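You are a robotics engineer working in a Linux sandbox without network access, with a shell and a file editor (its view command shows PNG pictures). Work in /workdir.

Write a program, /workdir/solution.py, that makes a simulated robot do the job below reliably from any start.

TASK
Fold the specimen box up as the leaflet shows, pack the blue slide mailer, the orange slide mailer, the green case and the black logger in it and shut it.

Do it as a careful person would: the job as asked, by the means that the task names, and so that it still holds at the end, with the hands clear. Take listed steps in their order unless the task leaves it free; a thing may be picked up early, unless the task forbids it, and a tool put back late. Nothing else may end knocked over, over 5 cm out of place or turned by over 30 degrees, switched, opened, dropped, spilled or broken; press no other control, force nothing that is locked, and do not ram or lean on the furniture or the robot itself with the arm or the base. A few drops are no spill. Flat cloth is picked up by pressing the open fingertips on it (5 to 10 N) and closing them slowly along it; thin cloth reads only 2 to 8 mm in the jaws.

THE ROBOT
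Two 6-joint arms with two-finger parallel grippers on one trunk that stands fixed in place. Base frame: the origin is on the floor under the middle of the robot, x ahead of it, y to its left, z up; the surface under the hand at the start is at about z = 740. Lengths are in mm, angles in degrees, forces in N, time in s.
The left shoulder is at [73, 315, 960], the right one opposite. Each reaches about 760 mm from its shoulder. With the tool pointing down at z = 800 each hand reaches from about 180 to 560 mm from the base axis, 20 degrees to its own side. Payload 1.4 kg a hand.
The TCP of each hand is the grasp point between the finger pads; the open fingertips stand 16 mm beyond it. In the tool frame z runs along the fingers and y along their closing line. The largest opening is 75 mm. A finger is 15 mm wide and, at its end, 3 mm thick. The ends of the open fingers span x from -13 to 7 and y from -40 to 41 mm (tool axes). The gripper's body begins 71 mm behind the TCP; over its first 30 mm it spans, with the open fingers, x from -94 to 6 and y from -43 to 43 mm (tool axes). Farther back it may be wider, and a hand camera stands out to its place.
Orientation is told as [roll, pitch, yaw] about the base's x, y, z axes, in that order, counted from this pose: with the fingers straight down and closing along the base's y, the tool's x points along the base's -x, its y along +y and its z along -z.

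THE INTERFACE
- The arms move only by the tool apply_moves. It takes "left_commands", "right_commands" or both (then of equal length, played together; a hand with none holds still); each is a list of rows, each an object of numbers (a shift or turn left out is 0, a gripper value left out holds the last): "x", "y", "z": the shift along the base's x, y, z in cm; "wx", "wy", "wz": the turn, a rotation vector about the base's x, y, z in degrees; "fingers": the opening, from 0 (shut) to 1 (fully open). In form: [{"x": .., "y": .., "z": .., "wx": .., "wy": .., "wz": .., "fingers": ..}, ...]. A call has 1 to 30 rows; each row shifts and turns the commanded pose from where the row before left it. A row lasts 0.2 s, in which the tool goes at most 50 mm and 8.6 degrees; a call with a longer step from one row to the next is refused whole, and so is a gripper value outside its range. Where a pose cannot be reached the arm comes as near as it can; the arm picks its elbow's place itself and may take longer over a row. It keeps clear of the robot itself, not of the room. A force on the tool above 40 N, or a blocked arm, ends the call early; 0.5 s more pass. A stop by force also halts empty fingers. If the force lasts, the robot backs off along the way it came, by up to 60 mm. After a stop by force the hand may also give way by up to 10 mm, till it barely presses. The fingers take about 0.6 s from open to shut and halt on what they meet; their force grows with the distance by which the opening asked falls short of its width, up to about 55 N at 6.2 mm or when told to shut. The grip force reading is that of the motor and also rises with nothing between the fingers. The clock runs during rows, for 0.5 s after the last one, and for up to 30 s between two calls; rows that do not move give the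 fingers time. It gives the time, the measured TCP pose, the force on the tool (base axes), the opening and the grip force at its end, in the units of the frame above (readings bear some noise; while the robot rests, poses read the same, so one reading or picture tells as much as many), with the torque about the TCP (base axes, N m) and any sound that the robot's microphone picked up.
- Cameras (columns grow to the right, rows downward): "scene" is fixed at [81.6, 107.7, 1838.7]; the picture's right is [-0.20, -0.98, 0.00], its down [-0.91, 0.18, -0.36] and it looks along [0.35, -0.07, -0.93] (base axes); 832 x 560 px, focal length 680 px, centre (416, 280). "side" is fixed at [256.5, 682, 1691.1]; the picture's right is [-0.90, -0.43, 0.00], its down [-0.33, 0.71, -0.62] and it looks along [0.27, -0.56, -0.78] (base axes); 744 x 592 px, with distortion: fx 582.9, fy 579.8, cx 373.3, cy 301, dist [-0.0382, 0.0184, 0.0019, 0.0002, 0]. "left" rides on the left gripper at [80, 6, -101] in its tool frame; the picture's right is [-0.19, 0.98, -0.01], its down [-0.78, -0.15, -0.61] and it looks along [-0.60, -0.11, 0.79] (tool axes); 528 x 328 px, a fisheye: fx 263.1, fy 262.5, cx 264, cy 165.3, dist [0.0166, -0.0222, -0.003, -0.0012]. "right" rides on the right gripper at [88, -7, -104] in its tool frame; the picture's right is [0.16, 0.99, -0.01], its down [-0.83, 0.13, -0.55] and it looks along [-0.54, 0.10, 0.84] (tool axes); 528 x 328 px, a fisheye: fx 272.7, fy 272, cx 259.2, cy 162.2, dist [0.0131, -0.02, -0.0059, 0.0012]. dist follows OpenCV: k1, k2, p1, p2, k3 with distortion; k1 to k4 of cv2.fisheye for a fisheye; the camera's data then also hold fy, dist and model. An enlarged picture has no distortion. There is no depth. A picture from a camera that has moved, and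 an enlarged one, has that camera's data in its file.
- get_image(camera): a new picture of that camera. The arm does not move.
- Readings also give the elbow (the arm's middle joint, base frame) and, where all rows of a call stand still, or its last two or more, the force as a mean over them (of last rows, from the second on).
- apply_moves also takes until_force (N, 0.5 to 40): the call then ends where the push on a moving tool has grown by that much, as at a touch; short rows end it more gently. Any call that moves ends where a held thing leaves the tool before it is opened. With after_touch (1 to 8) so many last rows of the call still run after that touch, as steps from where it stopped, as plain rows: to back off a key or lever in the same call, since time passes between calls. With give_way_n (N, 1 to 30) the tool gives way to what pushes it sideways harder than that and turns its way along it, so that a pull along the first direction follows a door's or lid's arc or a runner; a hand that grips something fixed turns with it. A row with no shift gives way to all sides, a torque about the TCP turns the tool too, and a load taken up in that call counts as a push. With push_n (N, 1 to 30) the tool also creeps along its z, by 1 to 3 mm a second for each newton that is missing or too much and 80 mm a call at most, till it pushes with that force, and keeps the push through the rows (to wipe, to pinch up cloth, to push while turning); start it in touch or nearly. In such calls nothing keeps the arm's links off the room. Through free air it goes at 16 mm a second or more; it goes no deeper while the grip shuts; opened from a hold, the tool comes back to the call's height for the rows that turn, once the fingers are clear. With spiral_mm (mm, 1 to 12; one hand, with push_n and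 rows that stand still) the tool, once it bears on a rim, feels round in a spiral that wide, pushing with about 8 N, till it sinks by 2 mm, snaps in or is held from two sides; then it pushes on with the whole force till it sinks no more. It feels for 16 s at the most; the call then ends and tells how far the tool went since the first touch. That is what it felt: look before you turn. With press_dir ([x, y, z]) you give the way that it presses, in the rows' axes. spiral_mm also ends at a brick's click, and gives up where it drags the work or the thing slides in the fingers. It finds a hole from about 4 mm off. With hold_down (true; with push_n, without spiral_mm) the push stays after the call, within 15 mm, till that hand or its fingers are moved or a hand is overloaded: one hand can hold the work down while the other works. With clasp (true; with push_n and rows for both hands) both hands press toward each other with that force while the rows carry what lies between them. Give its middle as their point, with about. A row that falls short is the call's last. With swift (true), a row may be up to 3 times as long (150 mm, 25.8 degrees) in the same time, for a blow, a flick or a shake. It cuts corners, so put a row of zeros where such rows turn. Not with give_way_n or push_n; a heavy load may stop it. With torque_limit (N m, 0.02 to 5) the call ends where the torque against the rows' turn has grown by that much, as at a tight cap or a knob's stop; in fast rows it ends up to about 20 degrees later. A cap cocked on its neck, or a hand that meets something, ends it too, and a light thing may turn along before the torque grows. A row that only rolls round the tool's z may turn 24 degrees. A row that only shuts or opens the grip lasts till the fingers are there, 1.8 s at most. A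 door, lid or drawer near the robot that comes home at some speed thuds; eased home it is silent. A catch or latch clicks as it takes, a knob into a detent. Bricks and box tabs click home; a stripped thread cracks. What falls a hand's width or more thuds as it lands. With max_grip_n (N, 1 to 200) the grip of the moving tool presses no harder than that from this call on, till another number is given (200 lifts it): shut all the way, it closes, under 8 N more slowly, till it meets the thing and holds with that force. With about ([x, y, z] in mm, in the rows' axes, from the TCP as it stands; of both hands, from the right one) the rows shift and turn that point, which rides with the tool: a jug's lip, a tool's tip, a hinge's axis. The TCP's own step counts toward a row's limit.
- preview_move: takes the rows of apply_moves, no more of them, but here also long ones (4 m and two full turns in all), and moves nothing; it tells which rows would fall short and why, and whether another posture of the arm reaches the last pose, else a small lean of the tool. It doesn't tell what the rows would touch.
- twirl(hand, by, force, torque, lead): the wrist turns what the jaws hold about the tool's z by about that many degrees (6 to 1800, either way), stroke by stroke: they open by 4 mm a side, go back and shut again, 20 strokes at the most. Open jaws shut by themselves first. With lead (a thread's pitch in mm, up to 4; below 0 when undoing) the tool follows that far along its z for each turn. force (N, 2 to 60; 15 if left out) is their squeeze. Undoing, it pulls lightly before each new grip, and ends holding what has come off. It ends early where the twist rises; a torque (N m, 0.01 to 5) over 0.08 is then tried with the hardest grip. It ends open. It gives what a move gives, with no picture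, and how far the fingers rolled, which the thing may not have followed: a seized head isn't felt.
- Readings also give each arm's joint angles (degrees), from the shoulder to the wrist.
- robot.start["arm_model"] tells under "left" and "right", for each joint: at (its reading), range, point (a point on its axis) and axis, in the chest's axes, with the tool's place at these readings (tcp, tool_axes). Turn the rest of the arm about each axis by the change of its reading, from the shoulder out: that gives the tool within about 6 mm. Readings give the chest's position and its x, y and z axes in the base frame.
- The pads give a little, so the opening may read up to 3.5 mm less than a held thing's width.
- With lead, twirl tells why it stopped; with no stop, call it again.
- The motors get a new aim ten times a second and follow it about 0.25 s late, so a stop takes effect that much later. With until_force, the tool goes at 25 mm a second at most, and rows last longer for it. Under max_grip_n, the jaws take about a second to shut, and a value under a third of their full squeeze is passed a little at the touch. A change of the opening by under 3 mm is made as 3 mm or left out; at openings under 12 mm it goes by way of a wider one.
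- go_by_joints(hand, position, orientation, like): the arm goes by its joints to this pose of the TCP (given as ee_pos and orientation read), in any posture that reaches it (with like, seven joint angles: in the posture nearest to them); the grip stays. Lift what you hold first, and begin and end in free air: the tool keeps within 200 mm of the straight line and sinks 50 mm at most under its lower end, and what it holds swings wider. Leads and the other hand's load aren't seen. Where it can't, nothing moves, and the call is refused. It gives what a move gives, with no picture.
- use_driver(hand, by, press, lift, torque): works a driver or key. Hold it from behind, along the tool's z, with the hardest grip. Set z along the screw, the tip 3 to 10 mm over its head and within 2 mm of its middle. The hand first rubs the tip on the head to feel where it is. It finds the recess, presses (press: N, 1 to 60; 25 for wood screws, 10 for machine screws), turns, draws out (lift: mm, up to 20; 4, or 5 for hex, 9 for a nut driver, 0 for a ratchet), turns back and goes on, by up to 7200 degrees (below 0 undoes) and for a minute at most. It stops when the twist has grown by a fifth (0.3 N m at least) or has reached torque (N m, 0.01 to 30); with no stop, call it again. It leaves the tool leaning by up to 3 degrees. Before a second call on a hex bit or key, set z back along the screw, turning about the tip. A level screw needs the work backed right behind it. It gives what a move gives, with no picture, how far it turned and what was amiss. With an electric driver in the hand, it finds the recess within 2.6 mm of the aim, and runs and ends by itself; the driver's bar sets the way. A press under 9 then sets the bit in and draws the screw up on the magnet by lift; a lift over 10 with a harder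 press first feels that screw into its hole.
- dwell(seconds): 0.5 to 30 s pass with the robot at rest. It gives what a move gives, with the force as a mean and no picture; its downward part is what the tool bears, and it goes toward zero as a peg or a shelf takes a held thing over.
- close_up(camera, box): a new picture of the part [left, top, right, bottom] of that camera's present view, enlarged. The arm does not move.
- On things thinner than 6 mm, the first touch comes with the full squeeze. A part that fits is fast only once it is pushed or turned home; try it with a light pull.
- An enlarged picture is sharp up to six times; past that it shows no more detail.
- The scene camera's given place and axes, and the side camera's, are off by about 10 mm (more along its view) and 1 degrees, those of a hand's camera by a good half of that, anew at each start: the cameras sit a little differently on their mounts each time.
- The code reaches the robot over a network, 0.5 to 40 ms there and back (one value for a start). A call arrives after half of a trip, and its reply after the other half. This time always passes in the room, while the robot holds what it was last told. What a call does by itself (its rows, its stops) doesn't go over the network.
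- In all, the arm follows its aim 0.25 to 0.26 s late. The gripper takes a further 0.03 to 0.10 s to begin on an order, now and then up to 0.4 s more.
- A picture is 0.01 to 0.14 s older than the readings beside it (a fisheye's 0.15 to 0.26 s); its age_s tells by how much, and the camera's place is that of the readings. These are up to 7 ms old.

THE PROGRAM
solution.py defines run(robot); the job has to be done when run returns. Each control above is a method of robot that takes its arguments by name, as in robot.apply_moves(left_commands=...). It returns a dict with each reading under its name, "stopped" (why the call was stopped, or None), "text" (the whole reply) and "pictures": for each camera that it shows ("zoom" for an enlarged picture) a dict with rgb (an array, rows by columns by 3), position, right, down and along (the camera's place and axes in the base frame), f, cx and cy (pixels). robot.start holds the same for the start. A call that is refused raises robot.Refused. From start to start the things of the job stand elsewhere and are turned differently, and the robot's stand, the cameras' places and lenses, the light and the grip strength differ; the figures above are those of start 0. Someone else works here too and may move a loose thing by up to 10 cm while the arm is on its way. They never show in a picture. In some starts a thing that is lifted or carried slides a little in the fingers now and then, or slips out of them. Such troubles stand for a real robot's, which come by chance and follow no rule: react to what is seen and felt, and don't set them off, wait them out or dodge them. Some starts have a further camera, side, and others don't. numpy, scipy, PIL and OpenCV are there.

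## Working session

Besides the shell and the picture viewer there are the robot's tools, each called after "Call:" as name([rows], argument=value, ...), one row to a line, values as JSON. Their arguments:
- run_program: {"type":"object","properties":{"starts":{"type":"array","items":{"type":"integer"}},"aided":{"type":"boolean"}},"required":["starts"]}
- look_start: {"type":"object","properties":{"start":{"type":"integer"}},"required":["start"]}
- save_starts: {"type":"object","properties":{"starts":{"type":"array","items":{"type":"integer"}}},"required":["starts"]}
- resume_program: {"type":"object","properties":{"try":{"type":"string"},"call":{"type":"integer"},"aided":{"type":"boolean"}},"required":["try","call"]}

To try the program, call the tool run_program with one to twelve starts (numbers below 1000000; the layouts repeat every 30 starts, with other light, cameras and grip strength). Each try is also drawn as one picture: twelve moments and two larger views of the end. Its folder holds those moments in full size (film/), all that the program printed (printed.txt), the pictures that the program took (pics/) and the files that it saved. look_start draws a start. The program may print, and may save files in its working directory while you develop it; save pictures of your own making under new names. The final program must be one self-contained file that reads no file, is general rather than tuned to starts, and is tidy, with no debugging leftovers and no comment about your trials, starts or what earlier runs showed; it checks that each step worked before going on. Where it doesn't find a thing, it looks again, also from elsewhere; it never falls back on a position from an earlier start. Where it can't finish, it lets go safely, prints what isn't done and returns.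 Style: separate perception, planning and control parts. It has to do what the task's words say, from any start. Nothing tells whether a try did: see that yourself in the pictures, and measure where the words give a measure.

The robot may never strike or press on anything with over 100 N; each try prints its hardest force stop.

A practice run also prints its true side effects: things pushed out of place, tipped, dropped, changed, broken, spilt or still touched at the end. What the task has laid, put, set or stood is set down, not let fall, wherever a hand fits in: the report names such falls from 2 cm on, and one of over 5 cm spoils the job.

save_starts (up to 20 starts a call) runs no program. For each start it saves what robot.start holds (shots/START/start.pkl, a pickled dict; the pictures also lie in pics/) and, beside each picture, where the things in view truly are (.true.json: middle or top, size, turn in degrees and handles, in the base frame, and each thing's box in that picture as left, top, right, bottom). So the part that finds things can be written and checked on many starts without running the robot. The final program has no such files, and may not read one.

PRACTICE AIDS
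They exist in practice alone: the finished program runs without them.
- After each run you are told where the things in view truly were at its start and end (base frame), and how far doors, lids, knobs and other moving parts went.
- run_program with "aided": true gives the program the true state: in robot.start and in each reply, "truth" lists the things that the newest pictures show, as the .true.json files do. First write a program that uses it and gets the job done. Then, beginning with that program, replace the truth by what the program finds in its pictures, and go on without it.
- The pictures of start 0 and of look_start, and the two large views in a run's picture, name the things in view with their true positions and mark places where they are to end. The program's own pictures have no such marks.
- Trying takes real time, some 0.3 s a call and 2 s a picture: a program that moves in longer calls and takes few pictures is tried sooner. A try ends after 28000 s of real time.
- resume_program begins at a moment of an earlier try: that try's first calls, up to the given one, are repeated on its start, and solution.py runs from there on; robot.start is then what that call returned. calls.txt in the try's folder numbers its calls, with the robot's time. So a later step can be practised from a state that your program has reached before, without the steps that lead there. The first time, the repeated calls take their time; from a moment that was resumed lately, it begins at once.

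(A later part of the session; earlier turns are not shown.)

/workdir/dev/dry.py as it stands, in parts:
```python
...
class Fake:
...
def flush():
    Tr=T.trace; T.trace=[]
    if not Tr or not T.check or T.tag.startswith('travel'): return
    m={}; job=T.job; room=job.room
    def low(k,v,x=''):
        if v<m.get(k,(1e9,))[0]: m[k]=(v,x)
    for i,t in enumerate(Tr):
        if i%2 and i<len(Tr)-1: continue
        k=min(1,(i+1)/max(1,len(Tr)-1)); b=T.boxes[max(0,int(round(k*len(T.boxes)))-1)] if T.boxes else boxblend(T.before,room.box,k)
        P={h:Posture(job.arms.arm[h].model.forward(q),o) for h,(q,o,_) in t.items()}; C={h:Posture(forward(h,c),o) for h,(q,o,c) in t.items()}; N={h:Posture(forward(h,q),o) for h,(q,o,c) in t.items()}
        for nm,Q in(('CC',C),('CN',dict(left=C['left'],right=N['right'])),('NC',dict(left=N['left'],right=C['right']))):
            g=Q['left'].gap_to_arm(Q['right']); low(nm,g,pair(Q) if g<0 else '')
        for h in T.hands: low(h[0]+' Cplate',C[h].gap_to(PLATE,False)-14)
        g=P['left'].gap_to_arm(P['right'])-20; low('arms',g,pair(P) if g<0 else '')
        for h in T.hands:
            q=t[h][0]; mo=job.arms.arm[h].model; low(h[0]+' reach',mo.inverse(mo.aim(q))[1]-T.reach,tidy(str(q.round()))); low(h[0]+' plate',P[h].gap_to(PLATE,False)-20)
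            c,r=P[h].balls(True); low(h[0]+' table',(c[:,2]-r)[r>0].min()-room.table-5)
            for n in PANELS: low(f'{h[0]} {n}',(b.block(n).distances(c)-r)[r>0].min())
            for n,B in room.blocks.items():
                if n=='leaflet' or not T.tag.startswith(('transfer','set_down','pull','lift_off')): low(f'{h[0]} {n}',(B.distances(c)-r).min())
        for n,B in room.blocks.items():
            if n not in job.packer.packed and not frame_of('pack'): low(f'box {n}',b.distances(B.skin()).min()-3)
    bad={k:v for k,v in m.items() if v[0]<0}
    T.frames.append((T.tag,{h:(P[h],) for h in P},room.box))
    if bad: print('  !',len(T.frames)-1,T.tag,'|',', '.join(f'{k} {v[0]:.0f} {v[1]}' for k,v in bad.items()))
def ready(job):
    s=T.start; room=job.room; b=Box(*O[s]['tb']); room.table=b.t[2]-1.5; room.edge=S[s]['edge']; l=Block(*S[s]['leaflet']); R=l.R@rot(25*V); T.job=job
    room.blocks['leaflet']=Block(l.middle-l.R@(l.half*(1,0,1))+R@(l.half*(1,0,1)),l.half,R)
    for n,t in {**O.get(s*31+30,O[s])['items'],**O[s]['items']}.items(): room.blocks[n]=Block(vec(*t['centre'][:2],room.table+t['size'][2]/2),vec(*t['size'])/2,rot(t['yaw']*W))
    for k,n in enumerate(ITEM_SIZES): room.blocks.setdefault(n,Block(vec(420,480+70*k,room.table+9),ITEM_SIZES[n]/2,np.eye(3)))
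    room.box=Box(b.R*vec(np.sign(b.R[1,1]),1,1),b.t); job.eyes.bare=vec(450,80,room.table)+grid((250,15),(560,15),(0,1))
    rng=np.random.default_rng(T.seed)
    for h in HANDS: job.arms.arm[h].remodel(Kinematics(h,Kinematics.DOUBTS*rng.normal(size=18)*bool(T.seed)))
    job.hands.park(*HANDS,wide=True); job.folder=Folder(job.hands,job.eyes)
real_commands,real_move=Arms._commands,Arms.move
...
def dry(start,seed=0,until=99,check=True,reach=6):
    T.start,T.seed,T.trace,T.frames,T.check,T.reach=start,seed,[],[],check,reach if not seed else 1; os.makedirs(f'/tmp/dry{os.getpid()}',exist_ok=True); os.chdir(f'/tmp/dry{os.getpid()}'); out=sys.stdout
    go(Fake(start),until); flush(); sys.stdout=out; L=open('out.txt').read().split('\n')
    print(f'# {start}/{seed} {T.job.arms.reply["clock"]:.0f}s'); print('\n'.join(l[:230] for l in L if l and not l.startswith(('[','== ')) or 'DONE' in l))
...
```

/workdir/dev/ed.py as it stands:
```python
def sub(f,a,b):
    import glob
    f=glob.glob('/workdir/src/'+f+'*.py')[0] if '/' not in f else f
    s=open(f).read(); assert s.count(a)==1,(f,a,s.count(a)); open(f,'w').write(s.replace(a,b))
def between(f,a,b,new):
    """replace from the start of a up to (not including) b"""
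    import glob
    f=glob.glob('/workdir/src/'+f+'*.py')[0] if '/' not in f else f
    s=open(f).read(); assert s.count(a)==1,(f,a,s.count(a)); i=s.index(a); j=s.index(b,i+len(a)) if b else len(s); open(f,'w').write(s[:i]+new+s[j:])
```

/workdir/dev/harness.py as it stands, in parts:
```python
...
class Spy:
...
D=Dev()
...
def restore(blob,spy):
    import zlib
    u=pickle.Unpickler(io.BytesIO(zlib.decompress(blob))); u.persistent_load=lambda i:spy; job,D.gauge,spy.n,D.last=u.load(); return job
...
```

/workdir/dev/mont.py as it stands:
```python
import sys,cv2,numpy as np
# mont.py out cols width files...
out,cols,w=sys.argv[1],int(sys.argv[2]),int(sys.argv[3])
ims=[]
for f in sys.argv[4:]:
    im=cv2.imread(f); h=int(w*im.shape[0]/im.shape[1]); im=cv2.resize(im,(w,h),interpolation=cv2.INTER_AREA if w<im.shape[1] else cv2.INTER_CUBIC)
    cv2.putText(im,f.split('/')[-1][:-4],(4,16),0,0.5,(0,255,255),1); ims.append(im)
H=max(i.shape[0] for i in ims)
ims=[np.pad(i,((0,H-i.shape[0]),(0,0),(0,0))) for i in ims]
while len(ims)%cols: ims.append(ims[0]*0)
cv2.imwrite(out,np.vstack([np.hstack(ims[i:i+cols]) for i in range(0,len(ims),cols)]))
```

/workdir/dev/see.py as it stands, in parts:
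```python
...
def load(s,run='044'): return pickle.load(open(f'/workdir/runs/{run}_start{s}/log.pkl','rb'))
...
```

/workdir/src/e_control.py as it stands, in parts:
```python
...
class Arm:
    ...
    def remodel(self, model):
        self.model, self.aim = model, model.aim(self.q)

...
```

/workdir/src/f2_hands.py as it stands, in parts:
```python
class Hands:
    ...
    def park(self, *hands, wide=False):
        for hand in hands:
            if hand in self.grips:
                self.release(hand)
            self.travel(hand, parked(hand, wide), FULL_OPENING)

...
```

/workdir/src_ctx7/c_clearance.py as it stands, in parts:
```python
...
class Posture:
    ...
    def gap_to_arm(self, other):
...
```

```bash
cd /workdir; dev/o 051 8 | sed -n '/== 0/,/== 2/p;/== 13/,$p' | cut -c1-200; dev/o 051 0 | sed -n '/== 4/,$p' | cut -c1-200;  dev/o 051 2 | sed -n '/== 4/,$p' | cut -c1-200; for s in 14 21 25; do dev/o 051 $s | grep -E 'Trying|Trouble|Error|out of reach' | uniq -c | cut -c1-250; done
```

```text
== 0 bring the blank into reach: call 85 (173s real)
[94|173s|p35] gripped: |r e[-2 -2 -2] F[0 1 1] g36
[99|181s|p36] set down: |r e[-3 -1 -1] F[0 0 2] g36
[106|192s|p39] see: 824/0.99 v3
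[111|205s|p41] dragged: off[-31 -20] 7 |l e[1 -4 -1] F[3 0 4] g0 |r e[-5 -4 -1] F[0 2 7] g0
[116|209s|p42] settled: off[-33 -20] 7 |l e[-1 -3 -1] F[2 -1 4] g0 |r e[-5 -3 -1] F[-2 2 8] g0
[123|218s|p45] see: 857/0.99 v3 moved [11 4] -4
[128|231s|p47] dragged: off[-4 -3] 2 |l e[0 -4 -1] F[3 1 6] g0 |r e[-3 -1 -1] F[-2 2 7] g0
[133|235s|p48] settled: off[-5 -4] 3 |l e[-1 -2 -1] F[2 -1 5] g0 |r e[-3 -1 -1] F[-3 2 8] g0
[140|244s|p51] see: 853/0.99 v3 moved [6 0] -2
[145|257s|p53] dragged: |l e[0 -2 -1] F[3 0 8] g0 |r e[-7 2 -1] F[4 0 9] g0
[150|261s|p54] settled: |l e[-2 -1 -1] F[3 -1 6] g0 |r e[-6 2 -1] F[0 1 9] g0
[157|270s|p57] see: 851/0.99 v3 moved [5 0] -1
== 1 fold up the side walls: call 157 (302s real)
[163|288s|p58] lift: off[13 0] 0 t30 back=8 fs=29 ns=6 |l e[-6 2 -3] F[-1 1 23] g0 |r e[0 -4 -2] F[-4 0 0] g65
[165|291s|p59] lift: off[37 0] 0 t53 back=21 fs=52 ns=12 |l e[-5 2 -2] F[-3 1 23] g0 |r e[-12 -7 0] F[-6 0 2] g30
[168|308s|p60] pinched: t53 ns=30 |l e[-6 2 -2] F[1 0 21] g0 |r e[6 -4 -1] F[-3 -1 1] g2
[174|322s|p61] down: off[7 7] 1 back=6 fs=26 ns=80 |r e[3 6 4] F[0 -1 1] g2
[176|325s|p62] over: off[8 5] -1 t3 back=3 ns=141 nfe=-8 nbe=-9 |r e[7 4 13] F[0 0 3] g3
[181|361s|p63] near: off[0 4] 0 ns=88 |r e[0 3 1] F[0 0 0] g2
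[185|363s|p66] see: 826/0.78 v3 ERR [0 2] -0.5 tilt 0 moved [1 6] -1 fs=27 ns=89 nfe=-9 nbe=-10
[193|380s|p67] far pinched: off[-4 -1] -1 fs=83 |l e[-1 -1 2] F[3 -1 0] g4
[195|383s|p68] over: off[0 -4] -1 fs=143 ffe=-11 fbe=-12 |l e[1 -3 6] F[-1 0 4] g4
[202|422s|p69] far: fs=88 ffe=-13 |l e[2 2 -1] F[-1 0 0] g30
[206|426s|p72] see: 994/0.70 v3 fs=88? ffe=-13? fbe=-12? ns=87? nfe=-9 nbe=-9
== 2 fold in the front ears: call 206 (503s real)
== 13 fold in the flap: call 507 (1327s real)
[515|1047s|p186] see: 1504/0.67 v3
[520|1059s|p187] lid [0 0 0]: lid=7 flap=5 |l e[0 1 1] F[-1 1 0] g9 |r e[0 2 2] F[0 0 1] g2
[526|1065s|p188] lid [4 1 -6]: lid=58 flap=0 |l e[0 0 1] F[0 1 2] g9 |r e[3 3 -6] F[-2 -1 3] g2
[528|1066s|p189] lid [4 1 -6]: lid=63 |l e[0 0 1] F[1 2 0] g9 |r e[3 3 -2] F[-2 -1 4] g2
[531|1068s|p190] lid [1 0 -4]: lid=79 |l e[1 1 0] F[1 2 0] g9 |r e[2 3 -3] F[-1 -1 2] g2
[533|1070s|p191] lid [1 0 -4]: off[3 1] 0 lid=89 |l e[1 1 0] F[2 1 0] g9 |r e[2 2 1] F[-1 -1 3] g2
[539|1085s|p192] eased: lid=54 |l e[0 0 1] F[0 1 1] g9 |r e[1 0 -2] F[0 0 0] g2
[542|1091s|p193] flap: lid=50 flap=87 |l e[1 -1 0] F[-1 0 -2] g9 |r e[0 5 -1] F[0 1 1] g2
[551|1109s|p194] flap done: off[3 -2] 1 back=29 flap=41
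[554|1109s|p197] see: 1171/0.58 v3 moved [4 -2] 1 back=29 lid=49 flap=44 fw=87!92
== 14 shut the lid: call 554 (1465s real)
[557|1109s|p200] see: 1169/0.60 v3 back=29 lid=49 flap=44 fw=87!92
[566|1125s|p201] lowering [0.1 -4.3 0 ]: back=88 lid=56 |l e[-2 1 -4] F[0 0 0] g0 |r e[0 1 -1] F[0 0 0] g22
[569|1128s|p202] lowering [0.1 -2.8 0 ]: back=84 lid=65 |l e[-2 0 -4] F[1 1 0] g0 |r e[-3 0 -6] F[1 -1 0] g70
[573|1132s|p203] lowering [0 -1 0]: lid=74 |l e[-2 0 -4] F[-1 2 -1] g0 |r e[-3 0 -4] F[0 -2 0] g67
[578|1134s|p206] see: 954/0.53 v3 ERR [1 -8] 0.1 tilt 0 moved [0 -7] 0 back=95!85 lid=64!74 flap=42
[583|1141s|p207] pushing [0 -0.8 0 ]: off[-1 6] 0 lid=70 flap=83 |l e[1 0 0] F[0 4 -1] g24 |r e[-6 0 -3] F[0 -4 3] g67
[587|1144s|p208] flap in [0 2.4 0 ]: off[0 9] 0 flap=105 |l e[1 2 -1] F[0 2 -1] g24 |r e[-5 3 1] F[0 -2 2] g67
[589|1146s|p209] dipped: off[-1 6] 0 back=86 lid=76 flap=101 |l e[0 6 -1] F[0 2 0] g24 |r e[-5 2 0] F[-1 -2 2] g67
[592|1149s|p210] alone: off[1 4] 0 flap=99 |l e[2 5 -3] F[1 1 1] g24 |r e[2 0 1] F[0 0 -1] g67
[597|1159s|p211] pressed 5: off[1 4] 0 lid=84 |l e[2 5 -3] F[0 1 -4] g24 |r e[-2 -1 4] F[-2 -1 11] g0
[599|1162s|p212] free: off[0 16] 1 lid=95 flap=85 |l e[5 2 1] F[0 0 1] g24 |r e[-9 -7 -15] F[0 0 7] g0
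[607|1202s|p215] see: 865/0.63 v3 moved [0 16] 0 back=86 lid=97? flap=87
== DONE
== 4 roll and lock the front wall: call 232 (661s real)
[238|543s|p81] pitched: off[3 1] 1 t21 back=15 lid=5 ns=90 |l e[3 -1 2] F[0 -2 2] g2
[242|549s|p82] inner pinched: off[7 -3] 0 t21 front=15 ridge=7 inner=6 ns=87 |l e[6 -3 4] F[0 0 2] g2 |r e[-1 -2 -6] F[0 -1 -2] g2
[245|553s|p83] front up: off[4 -1] 1 t2 front=81 back=0 |l e[2 -1 2] F[1 1 0] g2 |r e[-2 -6 -3] F[-1 -1 -1] g2
[257|577s|p86] see: 1057/0.79 v3 moved [3 -2] 0 front=46
[264|595s|p87] rolling 0.0: front=91 ridge=98 inner=24 fs=90 ffe=93 ns=90 nfe=93 |l e[-5 4 0] F[-3 2 26] g0 |r e[-3 1 -1] F[-2 -2 5] g43
[266|597s|p88] rolling 0.0: inner=38 |l e[-5 4 0] F[-2 2 24] g0 |r e[-3 1 -3] F[-2 -4 8] g38
   [267] ['stopped in row 2 (right hand): the held thing left the tool; the commanded pose is now the measured one']
[271|601s|p89] rolling 0.0: inner=48 |l e[-7 4 0] F[-2 2 26] g0 |r e[-4 -1 -2] F[-2 -3 5] g32
   [272] ['stopped in row 2 (right hand): the held thing left the tool; the commanded pose is now the measured one']
[276|605s|p90] rolling 0.0: off[-2 -4] 0 inner=59 ffe=91 nfe=91 |l e[-6 2 2] F[-2 4 25] g0 |r e[-5 -4 -6] F[-2 -2 7] g26
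   [277] ['heard: click, click', 'stopped in row 8 (right hand): the held thing left the tool; the commanded pose is now the measured one']
[282|613s|p91] squeezed: off[-2 -4] 0 ridge=82 inner=99 |l e[-9 3 1] F[0 2 22] g0 |r e[-4 -5 -2] F[0 -1 1] g8
[287|619s|p92] leaned: off[-2 -3] 0 t5 ridge=84 inner=96 back=4 |l e[-9 3 3] F[-1 2 23] g0 |r e[-3 -6 8] F[1 -7 6] g18
[290|622s|p93] squeezed: off[-2 -3] 0 back=0 |l e[-9 3 1] F[0 0 22] g0 |r e[-1 -5 -4] F[1 -1 -1] g8
[295|630s|p94] leaned: off[-1 -3] 0 t7 ridge=86 inner=94 back=7 |l e[-8 3 3] F[-1 2 26] g0 |r e[-2 -4 14] F[-2 -8 8] g16
[298|633s|p95] squeezed: off[-1 -3] 0 back=0 |l e[-9 3 1] F[-1 0 22] g0 |r e[-1 -4 -4] F[0 0 0] g9
[303|640s|p96] leaned: t8 ridge=89 inner=92 back=8 |l e[-8 3 4] F[-3 3 26] g0 |r e[-1 -3 18] F[-1 -6 9] g14
[306|643s|p97] squeezed: off[-1 -3] 0 back=0 |l e[-8 3 1] F[0 1 22] g0 |r e[0 -5 -3] F[0 0 -1] g9
[311|650s|p98] leaned: t8 back=8 |l e[-8 3 4] F[-1 3 27] g0 |r e[-1 -3 19] F[-2 -6 9] g14
[321|665s|p101] see: 982/0.79 v3 front=90 ridge=77!89 inner=102!90
Traceback (most recent call last):
  File "/workdir/dev/harness.py", line 101, in go
    job.achieve(step._replace(tries=min(step.tries,getattr(D,'tries',{}).get(k,99))))
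  File "/workdir/src/i_job.py", line 95, in achieve
    raise Trouble('several tries did not work')
lib.Trouble: several tries did not work
== 4 roll and lock the front wall: call 267 (749s real)
[273|607s|p93] pitched: t20 back=14 lid=6 ns=91 |l e[1 -1 1] F[1 -1 1] g2
[277|613s|p94] inner pinched: off[4 -4] 0 t21 front=16 ridge=7 inner=5 back=16 ns=88 |l e[2 -2 2] F[1 0 3] g2 |r e[-1 -2 -9] F[0 0 -2] g2
[280|617s|p95] front up: front=80 back=0 |l e[0 0 2] F[-1 2 0] g2 |r e[-1 -7 -1] F[0 -2 0] g2
[292|642s|p98] see: 943/0.77 v3 front=46
[299|660s|p99] rolling 0.0: front=90 ridge=44 inner=90 fs=85 nfe=92 |l e[-8 3 -1] F[-2 2 22] g0 |r e[-1 1 -6] F[-2 -2 5] g42
[301|661s|p100] rolling 0.0: inner=96 |l e[-8 3 -1] F[-1 0 22] g0 |r e[-1 1 -3] F[-2 -2 4] g37
[303|662s|p101] rolling 0.0: inner=103 |l e[-8 3 -1] F[-2 0 23] g0 |r e[-2 0 -1] F[-2 -4 5] g32
[305|663s|p102] rolling 0.0: ridge=47 inner=109 nfe=90 |l e[-8 2 -1] F[-1 2 23] g0 |r e[-1 0 -1] F[-2 -3 9] g26
   [306] ['stopped in row 8 (right hand): the held thing left the tool; the commanded pose is now the measured one']
[311|670s|p103] squeezed: ridge=59 inner=121 fs=88 |l e[-6 1 -1] F[0 1 22] g0 |r e[-1 -2 -1] F[0 0 1] g8
[316|678s|p104] leaned: t4 back=4 |l e[-6 1 1] F[-1 2 22] g0 |r e[-1 -2 7] F[0 -5 6] g18
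[319|681s|p105] squeezed: back=0 |l e[-6 1 -1] F[0 0 22] g0 |r e[0 -1 -3] F[0 0 0] g8
[324|688s|p106] leaned: t5 ridge=61 inner=119 back=5 |l e[-6 1 1] F[-1 3 24] g0 |r e[0 -1 11] F[-2 -6 6] g16
[327|691s|p107] squeezed: back=0 |l e[-6 1 -1] F[0 0 22] g0 |r e[1 -1 -3] F[1 1 -2] g8
[332|698s|p108] leaned: t6 back=6 |l e[-6 1 1] F[-2 1 24] g0 |r e[0 0 14] F[0 -6 7] g15
[335|701s|p109] squeezed: back=0 |l e[-6 1 -1] F[0 0 22] g0 |r e[1 -1 -2] F[0 1 -1] g8
[340|708s|p110] leaned: t6 back=6 |l e[-6 1 1] F[-2 1 24] g0 |r e[0 1 15] F[-1 -6 7] g15
[350|723s|p113] see: 932/0.68 v3 front=92!52 ridge=102!34 inner=93!72
Traceback (most recent call last):
  File "/workdir/dev/harness.py", line 101, in go
    job.achieve(step._replace(tries=min(step.tries,getattr(D,'tries',{}).get(k,99))))
  File "/workdir/src/i_job.py", line 95, in achieve
    raise Trouble('several tries did not work')
lib.Trouble: several tries did not work
      1     raise Trouble('several tries did not work')
      1 lib.Trouble: several tries did not work
      8 Trying to pack the blue slide mailer: no hand can take the blue slide mailer.
      1     raise Trouble('several tries did not work')
      1 lib.Trouble: several tries did not work
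      6 Trying to pack the black logger: no hand can take the black logger.
      1     raise Trouble('several tries did not work')
      1 lib.Trouble: several tries did not work
```

```bash
cd /workdir
grep -H -E 'rolling' runs/05[01]_*/out.txt | awk -F: '{k=$1; n[k]++; if(n[k]==1||n[k]==4) print}' | sed 's/runs.//; s/.out.txt:[^ ]*//' | cut -c1-170; dev/o 051 14 | sed -n '/== 1/,/== 2/p;/== 4/p' | cut -c1-190; dev/o 051 25 | sed -n '/== 8/,$p' | cut -c1-190 | head -20
```

```text
050_start0 rolling 0.0: front=91 ridge=98 inner=27 fs=90 ffe=93 ns=90 nfe=93 |l e[-5 4 1] F[-2 3 25] g0 |r e[-4 0 -1] F[2 -2 5] g40
050_start0 rolling 0.0: inner=59 |l e[-5 4 1] F[-2 4 26] g0 |r e[-4 0 -3] F[0 0 6] g26
050_start21 rolling 0.0: front=91 ridge=98 inner=24 fs=91 ffe=93 ns=91 nfe=93 |l e[-1 -2 -1] F[0 1 5] g43 |r e[-7 -4 -3] F[-1 0 20] g0
050_start21 rolling 0.0: inner=56 |l e[0 -2 -2] F[0 2 4] g27 |r e[-7 -4 -3] F[-1 -1 21] g0
050_start25 rolling 0.0: front=91 ridge=98 inner=23 fs=91 ffe=93 ns=91 nfe=93 |l e[-1 -3 0] F[0 2 5] g43 |r e[-8 -4 -2] F[0 2 18] g0
050_start25 rolling 0.0: ridge=94 inner=64 ffe=90 nfe=90 |l e[1 -5 -7] F[0 0 3] g26 |r e[-6 -3 -2] F[0 -1 23] g0
050_start3 rolling 0.0: front=91 ridge=98 inner=26 fs=91 ffe=93 ns=91 nfe=93 |l e[-2 -3 -2] F[0 1 5] g43 |r e[-7 -4 -1] F[0 -1 23] g0
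050_start3 rolling 0.0: inner=58 |l e[-1 -2 -4] F[0 1 5] g26 |r e[-7 -4 -1] F[-1 -3 24] g0
051_start0 rolling 0.0: front=91 ridge=98 inner=24 fs=90 ffe=93 ns=90 nfe=93 |l e[-5 4 0] F[-3 2 26] g0 |r e[-3 1 -1] F[-2 -2 5] g43
051_start0 rolling 0.0: off[-2 -4] 0 inner=59 ffe=91 nfe=91 |l e[-6 2 2] F[-2 4 25] g0 |r e[-5 -4 -6] F[-2 -2 7] g26
051_start14 rolling 2.7166509963013596: front=87 ridge=73 inner=63 fs=88 ns=88 |l e[-3 -2 -16] F[0 1 3] g44 |r e[-7 -4 -1] F[-1 -1 24] g0
051_start14 rolling 2.7166509963013596: inner=90 |l e[-3 -1 -14] F[-2 3 3] g27 |r e[0 -2 -1] F[-1 0 22] g0
051_start2 rolling 0.0: front=90 ridge=44 inner=90 fs=85 nfe=92 |l e[-8 3 -1] F[-2 2 22] g0 |r e[-1 1 -6] F[-2 -2 5] g42
051_start2 rolling 0.0: ridge=47 inner=109 nfe=90 |l e[-8 2 -1] F[-1 2 23] g0 |r e[-1 0 -1] F[-2 -3 9] g26
051_start21 rolling 0.0: front=91 ridge=98 inner=25 fs=91 ffe=93 ns=90 nfe=93 |l e[-1 -2 -1] F[-1 1 7] g43 |r e[-8 -5 -3] F[-1 0 20] g0
051_start21 rolling 0.0: inner=62 |l e[-1 -1 -9] F[-1 2 4] g27 |r e[-6 -4 -2] F[-1 -1 21] g0
051_start25 rolling 0.0: front=91 ridge=98 inner=24 fs=91 ffe=93 ns=91 nfe=93 |l e[-2 -3 0] F[-1 2 5] g43 |r e[-5 -5 -2] F[-1 -1 23] g0
051_start25 rolling 0.0: inner=59 |l e[0 -2 -5] F[-1 -1 2] g27 |r e[-6 -5 -3] F[0 0 23] g0
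051_start8 rolling 0.0: front=91 ridge=98 inner=24 fs=90 ns=90 nfe=93 |l e[-1 -1 -1] F[-1 1 5] g43 |r e[-5 -3 0] F[-1 -1 24] g0
051_start8 rolling 0.0: inner=57 |l e[-1 -1 -3] F[-1 0 4] g28 |r e[-5 -3 0] F[-2 -3 24] g0
== 1 fold up the side walls: call 171 (330s real)
[177|315s|p62] lift: off[12 0] 0 t30 back=8 fs=29 ns=5 |l e[-7 0 -2] F[0 1 23] g0 |r e[-1 -8 -2] F[-3 -1 0] g65
[179|317s|p63] lift: off[39 -1] -1 t54 back=21 fs=54 ns=11 |l e[-6 0 -2] F[-1 1 23] g0 |r e[-6 -6 0] F[-3 0 2] g30
[182|335s|p64] pinched: t54 ns=28 |l e[-7 0 -2] F[1 2 22] g0 |r e[7 -5 -3] F[-2 0 1] g2
[188|348s|p65] down: off[9 3] 1 t2 back=7 fs=27 ns=78 |r e[4 2 5] F[0 0 0] g2
[190|352s|p66] over: off[10 3] 0 t3 back=4 ns=142 nfe=-8 nbe=-9 |r e[7 2 15] F[-1 -1 4] g3
[195|388s|p67] near: off[4 2] 0 ns=88 nfe=-1 nbe=-2 |r e[1 0 1] F[0 1 0] g2
[199|390s|p70] see: 700/0.78 v3 moved [5 2] 0 back=0!4 fs=28 ns=87
[207|407s|p71] far pinched: fs=87 ns=85 |l e[1 -2 -1] F[1 0 3] g3
[209|410s|p72] over: off[5 -7] -1 t8 fs=140 ffe=-6 fbe=-7 |l e[4 -8 15] F[-2 1 2] g4
[216|448s|p73] far: fs=84 ffe=-1 fbe=-2 |l e[-2 3 -7] F[-1 0 0] g29
[220|453s|p76] see: 955/0.75 v3 fs=85? ns=84?
== 2 fold in the front ears: call 220 (523s real)
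== 4 roll and lock the front wall: call 284 (769s real)
== 8 set the tray ready for packing: call 389 (1179s real)
[396|856s|p134] see: 1309/0.62 v3 flap=0!-10
== 9 pack the green case: call 396 (1188s real)
[404|871s|p137] gripped: nw=92 |l e[-2 2 -1] F[1 0 1] g38
[410|885s|p138] set down: |l e[-4 2 -2] F[0 0 1] g38
[422|898s|p145] see: 1945/0.58 v3
== 10 pack the black logger: call 422 (1226s real)
[431|911s|p149] gripped: |l e[-3 0 -1] F[-1 0 0] g60
[436|919s|p150] set down: |l e[-4 -1 -1] F[-2 -1 4] g60
[441|923s|p153] see: 1592/0.62 v3
[450|938s|p157] gripped: |l e[0 -3 -1] F[0 0 0] g34
[455|948s|p158] set down: |l e[-6 -2 -3] F[2 0 1] g34
[471|967s|p167] see: 1979/0.60 v3
Trying to pack the black logger: no hand can take the black logger.
[479|979s|p172] trouble: |l e[-1 -2 0] F[0 -1 0] g75
[488|990s|p175] see: 1299/0.68 v3 back=34 flap=-10 fbe=90? fw=90 nbe=90 nw=92
Trying to pack the black logger: no hand can take the black logger.
[497|1003s|p180] trouble: |l e[-1 -3 1] F[1 0 0] g75
[506|1014s|p183] see: 1310/0.67 v3 back=34 flap=-10 fbe=90? fw=90 nbe=90 nw=92
Trying to pack the black logger: no hand can take the black logger.
```

```bash
cd /workdir; d=runs/051_start8; all=($(ls $d/pics/*.png | grep -v /000_)); f=""; for n in 191 194 203 208 210 211 212 213; do f="$f ${all[$((n-1))]}"; done; python3 dev/mont.py pics/m.png 4 400 $f
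```

```text
(no output)
```

View /workdir/pics/m.png

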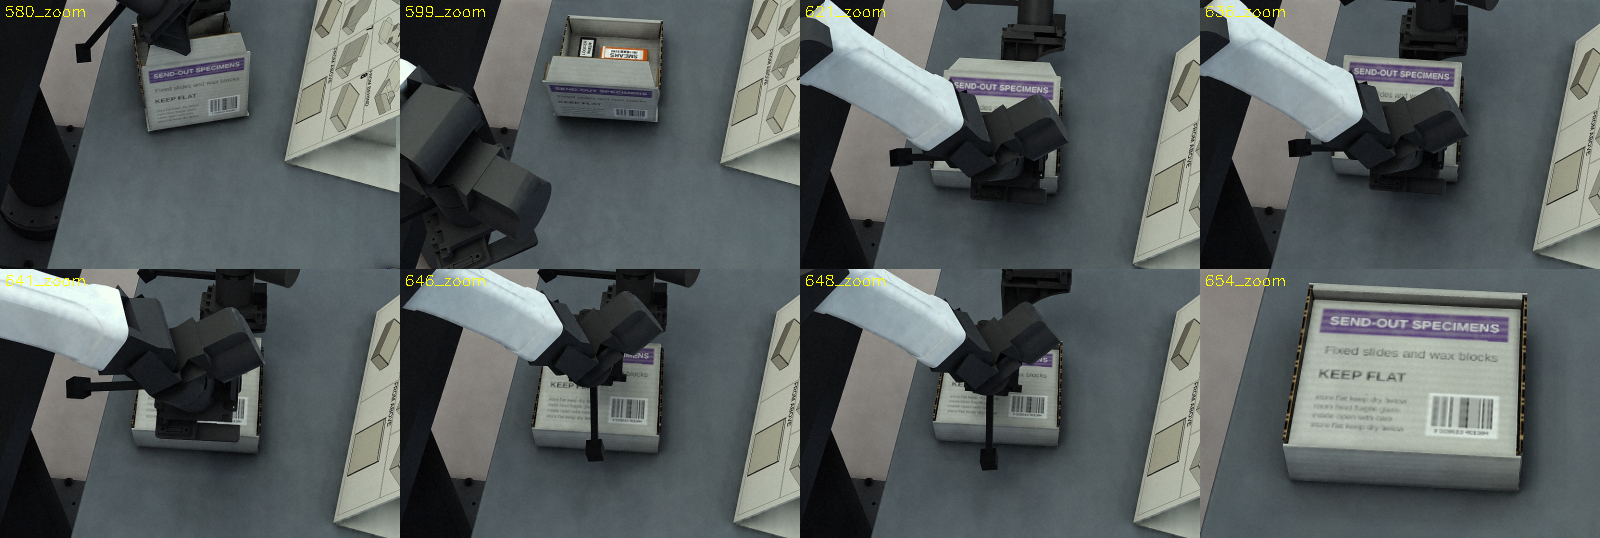

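```bash
cd /workdir; python3 - <<'E'
import glob,pickle,re
for d in sorted(glob.glob('runs/05[01]_*')):
    L=open(d+'/out.txt').read().split('\n'); r=[l for l in L if 'rolling' in l]
    if not r: continue
    n=int(r[0][1:].split('|')[0]); A={}
    for f in sorted(glob.glob(d+'/see*.pkl')):
        if int(f[-8:-4])<n: s=pickle.load(open(f,'rb')); A.update(s['A']); fit=s['fit'][2]
    print(d[5:],{k:(A.get(k),round(fit[k])) for k in('near side','far side','near front ear','far front ear')}.values(),[re.search(r'(t\d+ )?(back=\d+ )?[nf]s=\d+',l)[0] for l in L if ' over:' in l])
E
d=runs/051_start2; all=($(ls $d/pics/*.png | grep -v /000_)); f=""; for n in 96 99 102 103; do f="$f ${all[$((n-1))]}"; done; python3 dev/mont.py pics/m.png 4 400 $f
```

```text
050_start0 dict_values([(86.7, 86), (86.8, 87), (89.2, 90), (90.1, 90)]) ['t3 back=3 ns=143', 't6 fs=142']
050_start21 dict_values([(86.6, 86), (87.3, 87), (88.7, 90), (90.2, 90)]) ['t2 back=3 ns=142', 't2 fs=143']
050_start25 dict_values([(86.3, 87), (87.9, 86), (89.2, 91), (89.9, 91)]) ['t3 back=4 ns=142', 't3 fs=144']
050_start3 dict_values([(87.0, 87), (87.2, 87), (89.0, 89), (90.5, 91)]) ['t2 back=3 ns=143', 't3 fs=143']
051_start0 dict_values([(86.8, 86), (87.4, 87), (89.4, 90), (90.3, 90)]) ['t3 back=3 ns=143', 't3 fs=143']
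051_start14 dict_values([(85.8, 85), (84.5, 85), (89.7, 88), (89.7, 90)]) ['t3 back=4 ns=142', 't8 fs=140']
051_start2 dict_values([(85.9, 86), (81.8, 81), (88.8, 89), (90.7, 91)]) ['t5 back=4 ns=142', 'fs=136']
051_start21 dict_values([(86.4, 86), (86.6, 87), (89.5, 90), (90.3, 90)]) ['t3 ns=141', 't3 fs=142']
051_start25 dict_values([(86.6, 86), (87.8, 86), (89.1, 91), (90.0, 92)]) ['t4 back=3 ns=143', 't4 fs=143']
051_start8 dict_values([(87.1, 87), (87.3, 87), (88.9, 89), (90.6, 92)]) ['t3 back=3 ns=141', 'fs=143']
```

View /workdir/pics/m.png

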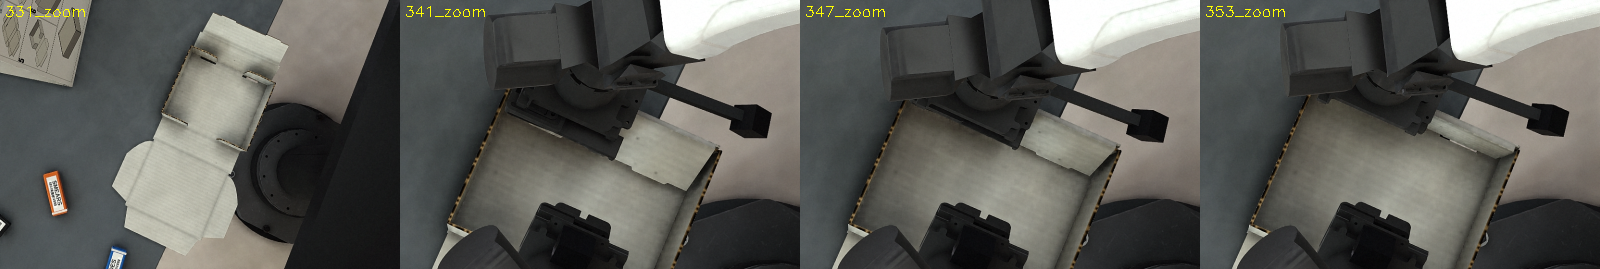

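```bash
cd /workdir; dev/o 051 2 | sed -n '/== 1/,/== 3/p' | cut -c1-190; grep -h ' over:' runs/051_*/out.txt | cut -c1-150
```

```text
== 1 fold up the side walls: call 132 (258s real)
[138|248s|p50] lift: off[12 0] 1 t30 back=9 fs=30 ns=5 |l e[1 8 -2] F[-2 0 -1] g65 |r e[-8 -1 -2] F[0 -1 23] g0
[140|250s|p51] lift: off[37 -1] 1 t54 back=22 fs=53 ns=12 |l e[-8 9 -1] F[-5 2 2] g30 |r e[-8 -1 -2] F[-2 -2 23] g0
   [141] ['left hand out of reach, approached as far as the arm can: row 1 (row 1: the arm would meet the other arm; short by 3.0 mm and 0.0 degrees)']
Trying to fold up the side walls: a move ended early: out of reach.
[143|252s|p52] trouble: off[37 -1] 1 t54 ns=6 |l e[-10 0 -3] F[-2 0 0] g22 |r e[-9 -1 -2] F[-1 -2 23] g0
   [144] ['left hand out of reach, approached as far as the arm can: row 1 (row 1: the arm would meet the other arm; short by 9.0 mm and 2.0 degrees)']
[154|269s|p55] see: 817/0.94 v3 moved [24 3] -3 ridge=4!0 back=3 fs=26? ns=15? nbe=4!-1
[160|289s|p56] lift: off[14 -1] -1 t34 back=12 fs=33 ns=23 |l e[20 0 7] F[-1 0 0] g64 |r e[-4 -2 -2] F[0 -1 23] g0
[162|292s|p57] lift: off[35 -2] -1 t53 back=20 fs=49 ns=31 |l e[5 9 -3] F[-4 1 0] g30 |r e[-4 -2 -1] F[-1 -2 23] g0
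[165|309s|p58] pinched: t54 back=23 fs=53 |l e[8 7 -5] F[0 0 0] g2 |r e[-5 -2 -2] F[0 0 20] g0
[171|324s|p59] down: off[7 -1] -1 back=7 fs=28 ns=80 nbe=-2 |l e[3 -2 3] F[0 1 0] g2
[173|327s|p60] over: off[10 -2] 1 t5 back=4 ns=142 nfe=-9 nbe=-10 |l e[7 -3 16] F[-1 1 4] g2
[178|363s|p61] near: ns=88 nfe=-2 nbe=-3 |l e[0 1 0] F[-1 0 0] g2
[182|365s|p64] see: 714/0.83 v3 back=0!5 fs=28 ns=88
[190|382s|p65] far pinched: off[-7 -1] 1 fs=76 ns=85 |r e[1 1 1] F[1 1 1] g6
[192|385s|p66] over: off[-2 2] 3 fs=136 fbe=-5 |r e[2 5 8] F[0 0 2] g7
[199|424s|p67] far: off[-5 -1] -1 fs=82 fbe=-2 |r e[-1 -2 -4] F[0 1 0] g30
[203|428s|p70] see: 886/0.63 v3 moved [-6 0] -1 back=0!4 fs=81? ns=85?
== 2 fold in the front ears: call 203 (508s real)
[208|434s|p73] see: 961/0.55 v3 ERR [-2 0] -0.5 tilt 4 back=0!4
[217|470s|p74] ear done: off[5 -1] 1 back=-1 ns=81 nfe=88 |l e[-5 -1 0] F[0 1 10] g0 |r e[1 0 -1] F[-1 0 -1] g20
[220|470s|p77] see: 1038/0.75 v3 moved [4 -1] 1 ns=81
[229|503s|p78] ear done: ffe=91 |l e[-5 -1 0] F[0 0 10] g0 |r e[1 -1 -2] F[0 0 -1] g20
[235|512s|p81] see: 948/0.76 v3 fs=81? ffe=91? nfe=89
== 3 fold in the back ears: call 235 (612s real)
[138|264s|p48] over: off[9 -3] 1 t3 back=3 ns=143 nfe=-12 nbe=-12 |l e[8 -2 13] F[-1 1 3] g2
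[157|322s|p54] over: off[-1 5] 1 t3 fs=143 ffe=-12 fbe=-12 |r e[1 4 10] F[-2 -1 4] g3
[190|352s|p66] over: off[10 3] 0 t3 back=4 ns=142 nfe=-8 nbe=-9 |r e[7 2 15] F[-1 -1 4] g3
[209|410s|p72] over: off[5 -7] -1 t8 fs=140 ffe=-6 fbe=-7 |l e[4 -8 15] F[-2 1 2] g4
[173|327s|p60] over: off[10 -2] 1 t5 back=4 ns=142 nfe=-9 nbe=-10 |l e[7 -3 16] F[-1 1 4] g2
[192|385s|p66] over: off[-2 2] 3 fs=136 fbe=-5 |r e[2 5 8] F[0 0 2] g7
[181|346s|p64] over: off[3 4] 0 t3 ns=141 nfe=-8 nbe=-9 |r e[6 1 15] F[1 0 3] g3
[200|404s|p70] over: off[0 -4] -1 t3 fs=142 ffe=-9 fbe=-10 |l e[2 -4 12] F[-1 0 4] g3
[175|319s|p61] over: off[7 5] 0 t4 back=3 ns=143 nfe=-12 nbe=-12 |r e[7 1 14] F[-1 -1 4] g2
[194|376s|p67] over: off[3 -7] -1 t4 fs=143 ffe=-10 fbe=-11 |l e[3 -7 13] F[-3 0 5] g3
[176|325s|p62] over: off[8 5] -1 t3 back=3 ns=141 nfe=-8 nbe=-9 |r e[7 4 13] F[0 0 3] g3
[195|383s|p68] over: off[0 -4] -1 fs=143 ffe=-11 fbe=-12 |l e[1 -3 6] F[-1 0 4] g4
```

```bash
cd /workdir; grep -h 'far pinched' runs/05[01]_*/out.txt | cut -c1-120; d=runs/051_start2; all=($(ls $d/pics/*.png | grep -v /000_)); f=""; for n in 62 65 66 73; do f="$f ${all[$((n-1))]}"; done; python3 dev/mont.py pics/m.png 2 640 $f; sed -n '186,192p' $d/calls.txt | cut -c1-220; head -c 600 $d/printed.txt
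```

```text
[153|332s|p53] far pinched: t2 fs=86 ns=86 |r e[-2 0 3] F[1 0 1] g2
[188|401s|p64] far pinched: fs=86 |l e[0 0 1] F[1 0 1] g3
[173|361s|p60] far pinched: fs=87 ns=86 |l e[-1 -1 0] F[1 0 0] g3
[204|425s|p70] far pinched: off[5 -2] 0 fs=88 |l e[1 -1 1] F[2 0 2] g2
[155|319s|p53] far pinched: off[-4 0] 1 fs=85 ns=86 |r e[-2 2 3] F[-1 -1 0] g3
[207|407s|p71] far pinched: fs=87 ns=85 |l e[1 -2 -1] F[1 0 3] g3
[190|382s|p65] far pinched: off[-7 -1] 1 fs=76 ns=85 |r e[1 1 1] F[1 1 1] g6
[198|401s|p69] far pinched: fs=87 ns=86 |l e[-1 0 2] F[0 1 0] g2
[192|373s|p66] far pinched: fs=88 |l e[0 -1 1] F[0 -1 2] g2
[193|380s|p67] far pinched: off[-4 -1] -1 fs=83 |l e[-1 -1 2] F[3 -1 0] g4
186 374.7 s apply_moves
187 376.0 s apply_moves
188 380.2 s apply_moves
189 382.0 s apply_moves
190 382.0 s close_up
191 384.9 s apply_moves
192 385.0 s close_up
```

View /workdir/pics/m.png

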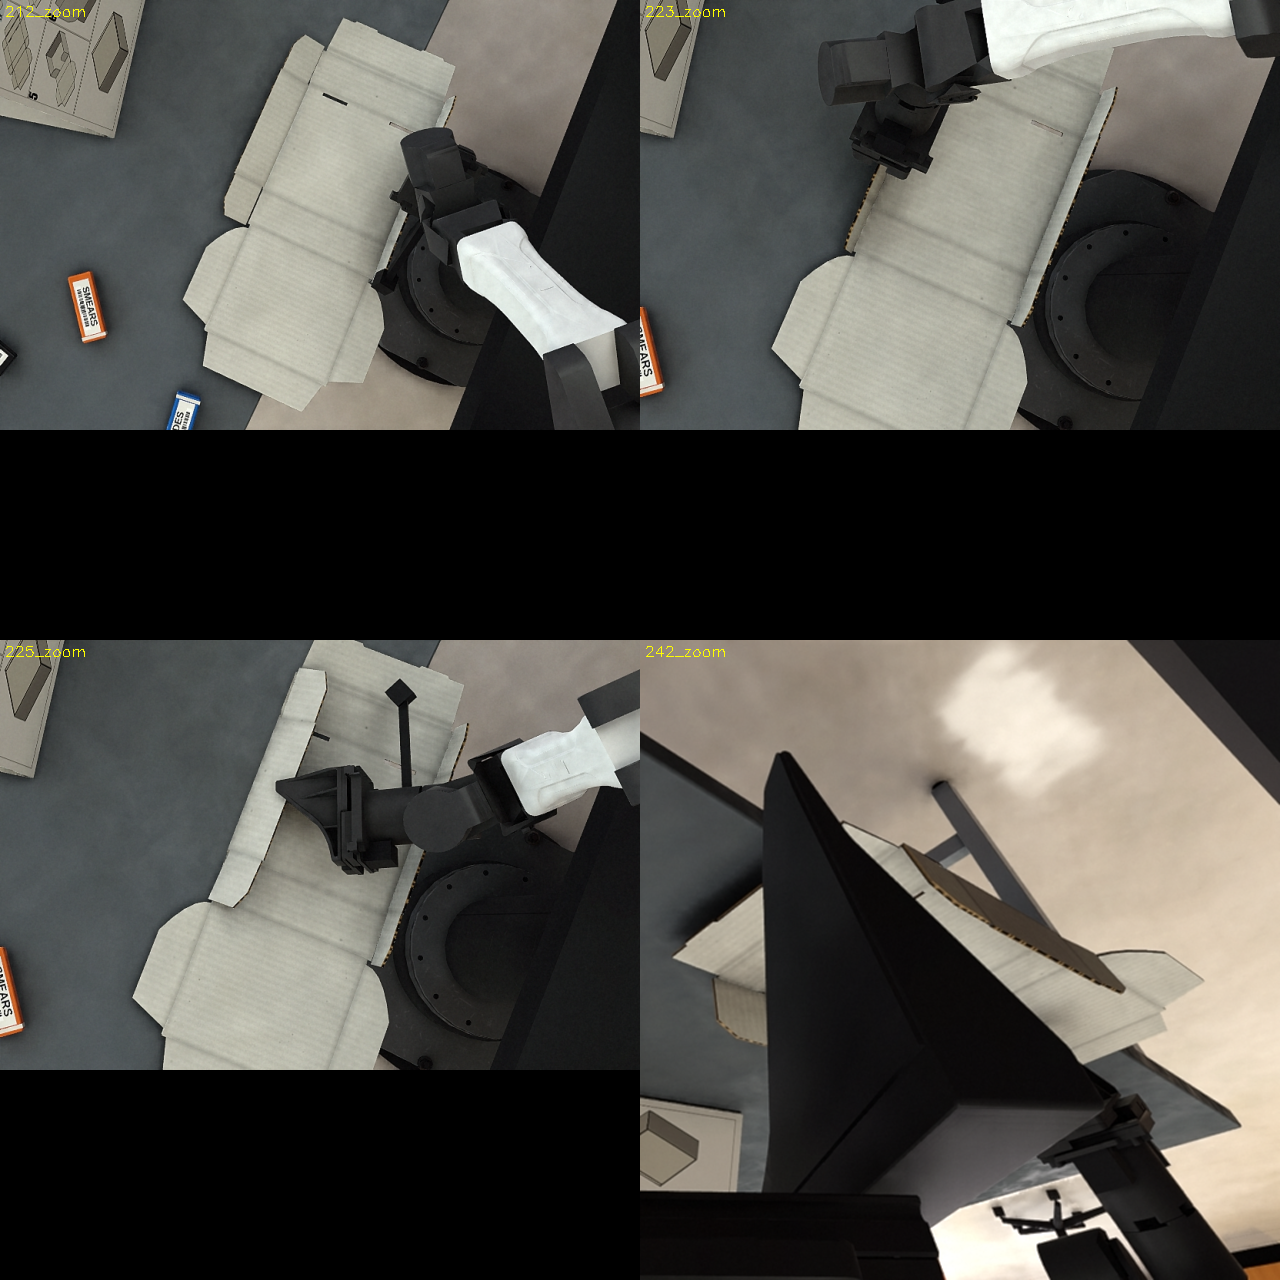

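```bash
cd /workdir/dev; python3 - <<'E'
from ed import *
sub('/workdir/dev/dry.py',"    job.hands.park(*HANDS,wide=True); job.folder","""    if os.environ.get('MODELS'):
        old=restore(pickle.load(open(glob.glob('/workdir/runs/'+os.environ['MODELS']+'/hist.pkl')[0],'rb'))[0]['blob'],Spy(Fake(s))); D.gauge=None
        for h in HANDS: job.arms.arm[h].remodel(old.arms.arm[h].model)
    job.hands.park(*HANDS,wide=True); job.folder""")
sub('/workdir/dev/dry.py',"g=Q['left'].gap_to_arm(Q['right']); low","g=Q['left'].gap_to_arm(Q['right'])-int(os.environ.get('GAP',0)); low")
E
for m in 051_start2 050_start14 051_start8 051_start0; do s=${m#*start}; GAP=40 MODELS=$m python3 dry.py $s 0 2 | grep raise_blank | cut -c1-200; done
```

```text
  ! 5 raise_blank:114<fold_sides:59<achieve:87 | CC -13 crank/fore, NC -4 crank/fore
  ! 6 raise_blank:114<fold_sides:59<achieve:87 | CC -16 crank/fore, CN -32 crank/fore, NC -17 crank/fore
  ! 7 raise_blank:117<fold_sides:59<achieve:87 | CC -13 crank/fore, CN -29 crank/fore, NC -15 crank/fore
  ! 16 raise_blank:114<fold_sides:59<achieve:87 | CC -5 fore/crank
  ! 17 raise_blank:114<fold_sides:59<achieve:87 | CC -2 fore/crank, CN -3 fore/crank, NC -20 fore/crank, arms -0 fore/crank
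  ! 18 raise_blank:117<fold_sides:59<achieve:87 | NC -18 fore/crank
  ! 15 raise_blank:104<fold_sides:59<achieve:87 | CC -1 fore/crank
  ! 16 raise_blank:107<fold_sides:59<achieve:87 | CC -1 fore/crank
  ! 19 raise_blank:114<fold_sides:59<achieve:87 | CC -2 fore/crank, CN -3 fore/crank, NC -17 fore/crank
  ! 20 raise_blank:117<fold_sides:59<achieve:87 | CC -1 fore/crank, CN -2 fore/crank, NC -15 fore/crank
  ! 6 raise_blank:114<fold_sides:59<achieve:87 | CC -7 crank/fore, CN -18 crank/fore, NC -8 crank/fore
  ! 7 raise_blank:117<fold_sides:59<achieve:87 | CC -6 crank/fore, CN -14 crank/fore, NC -7 crank/fore
```

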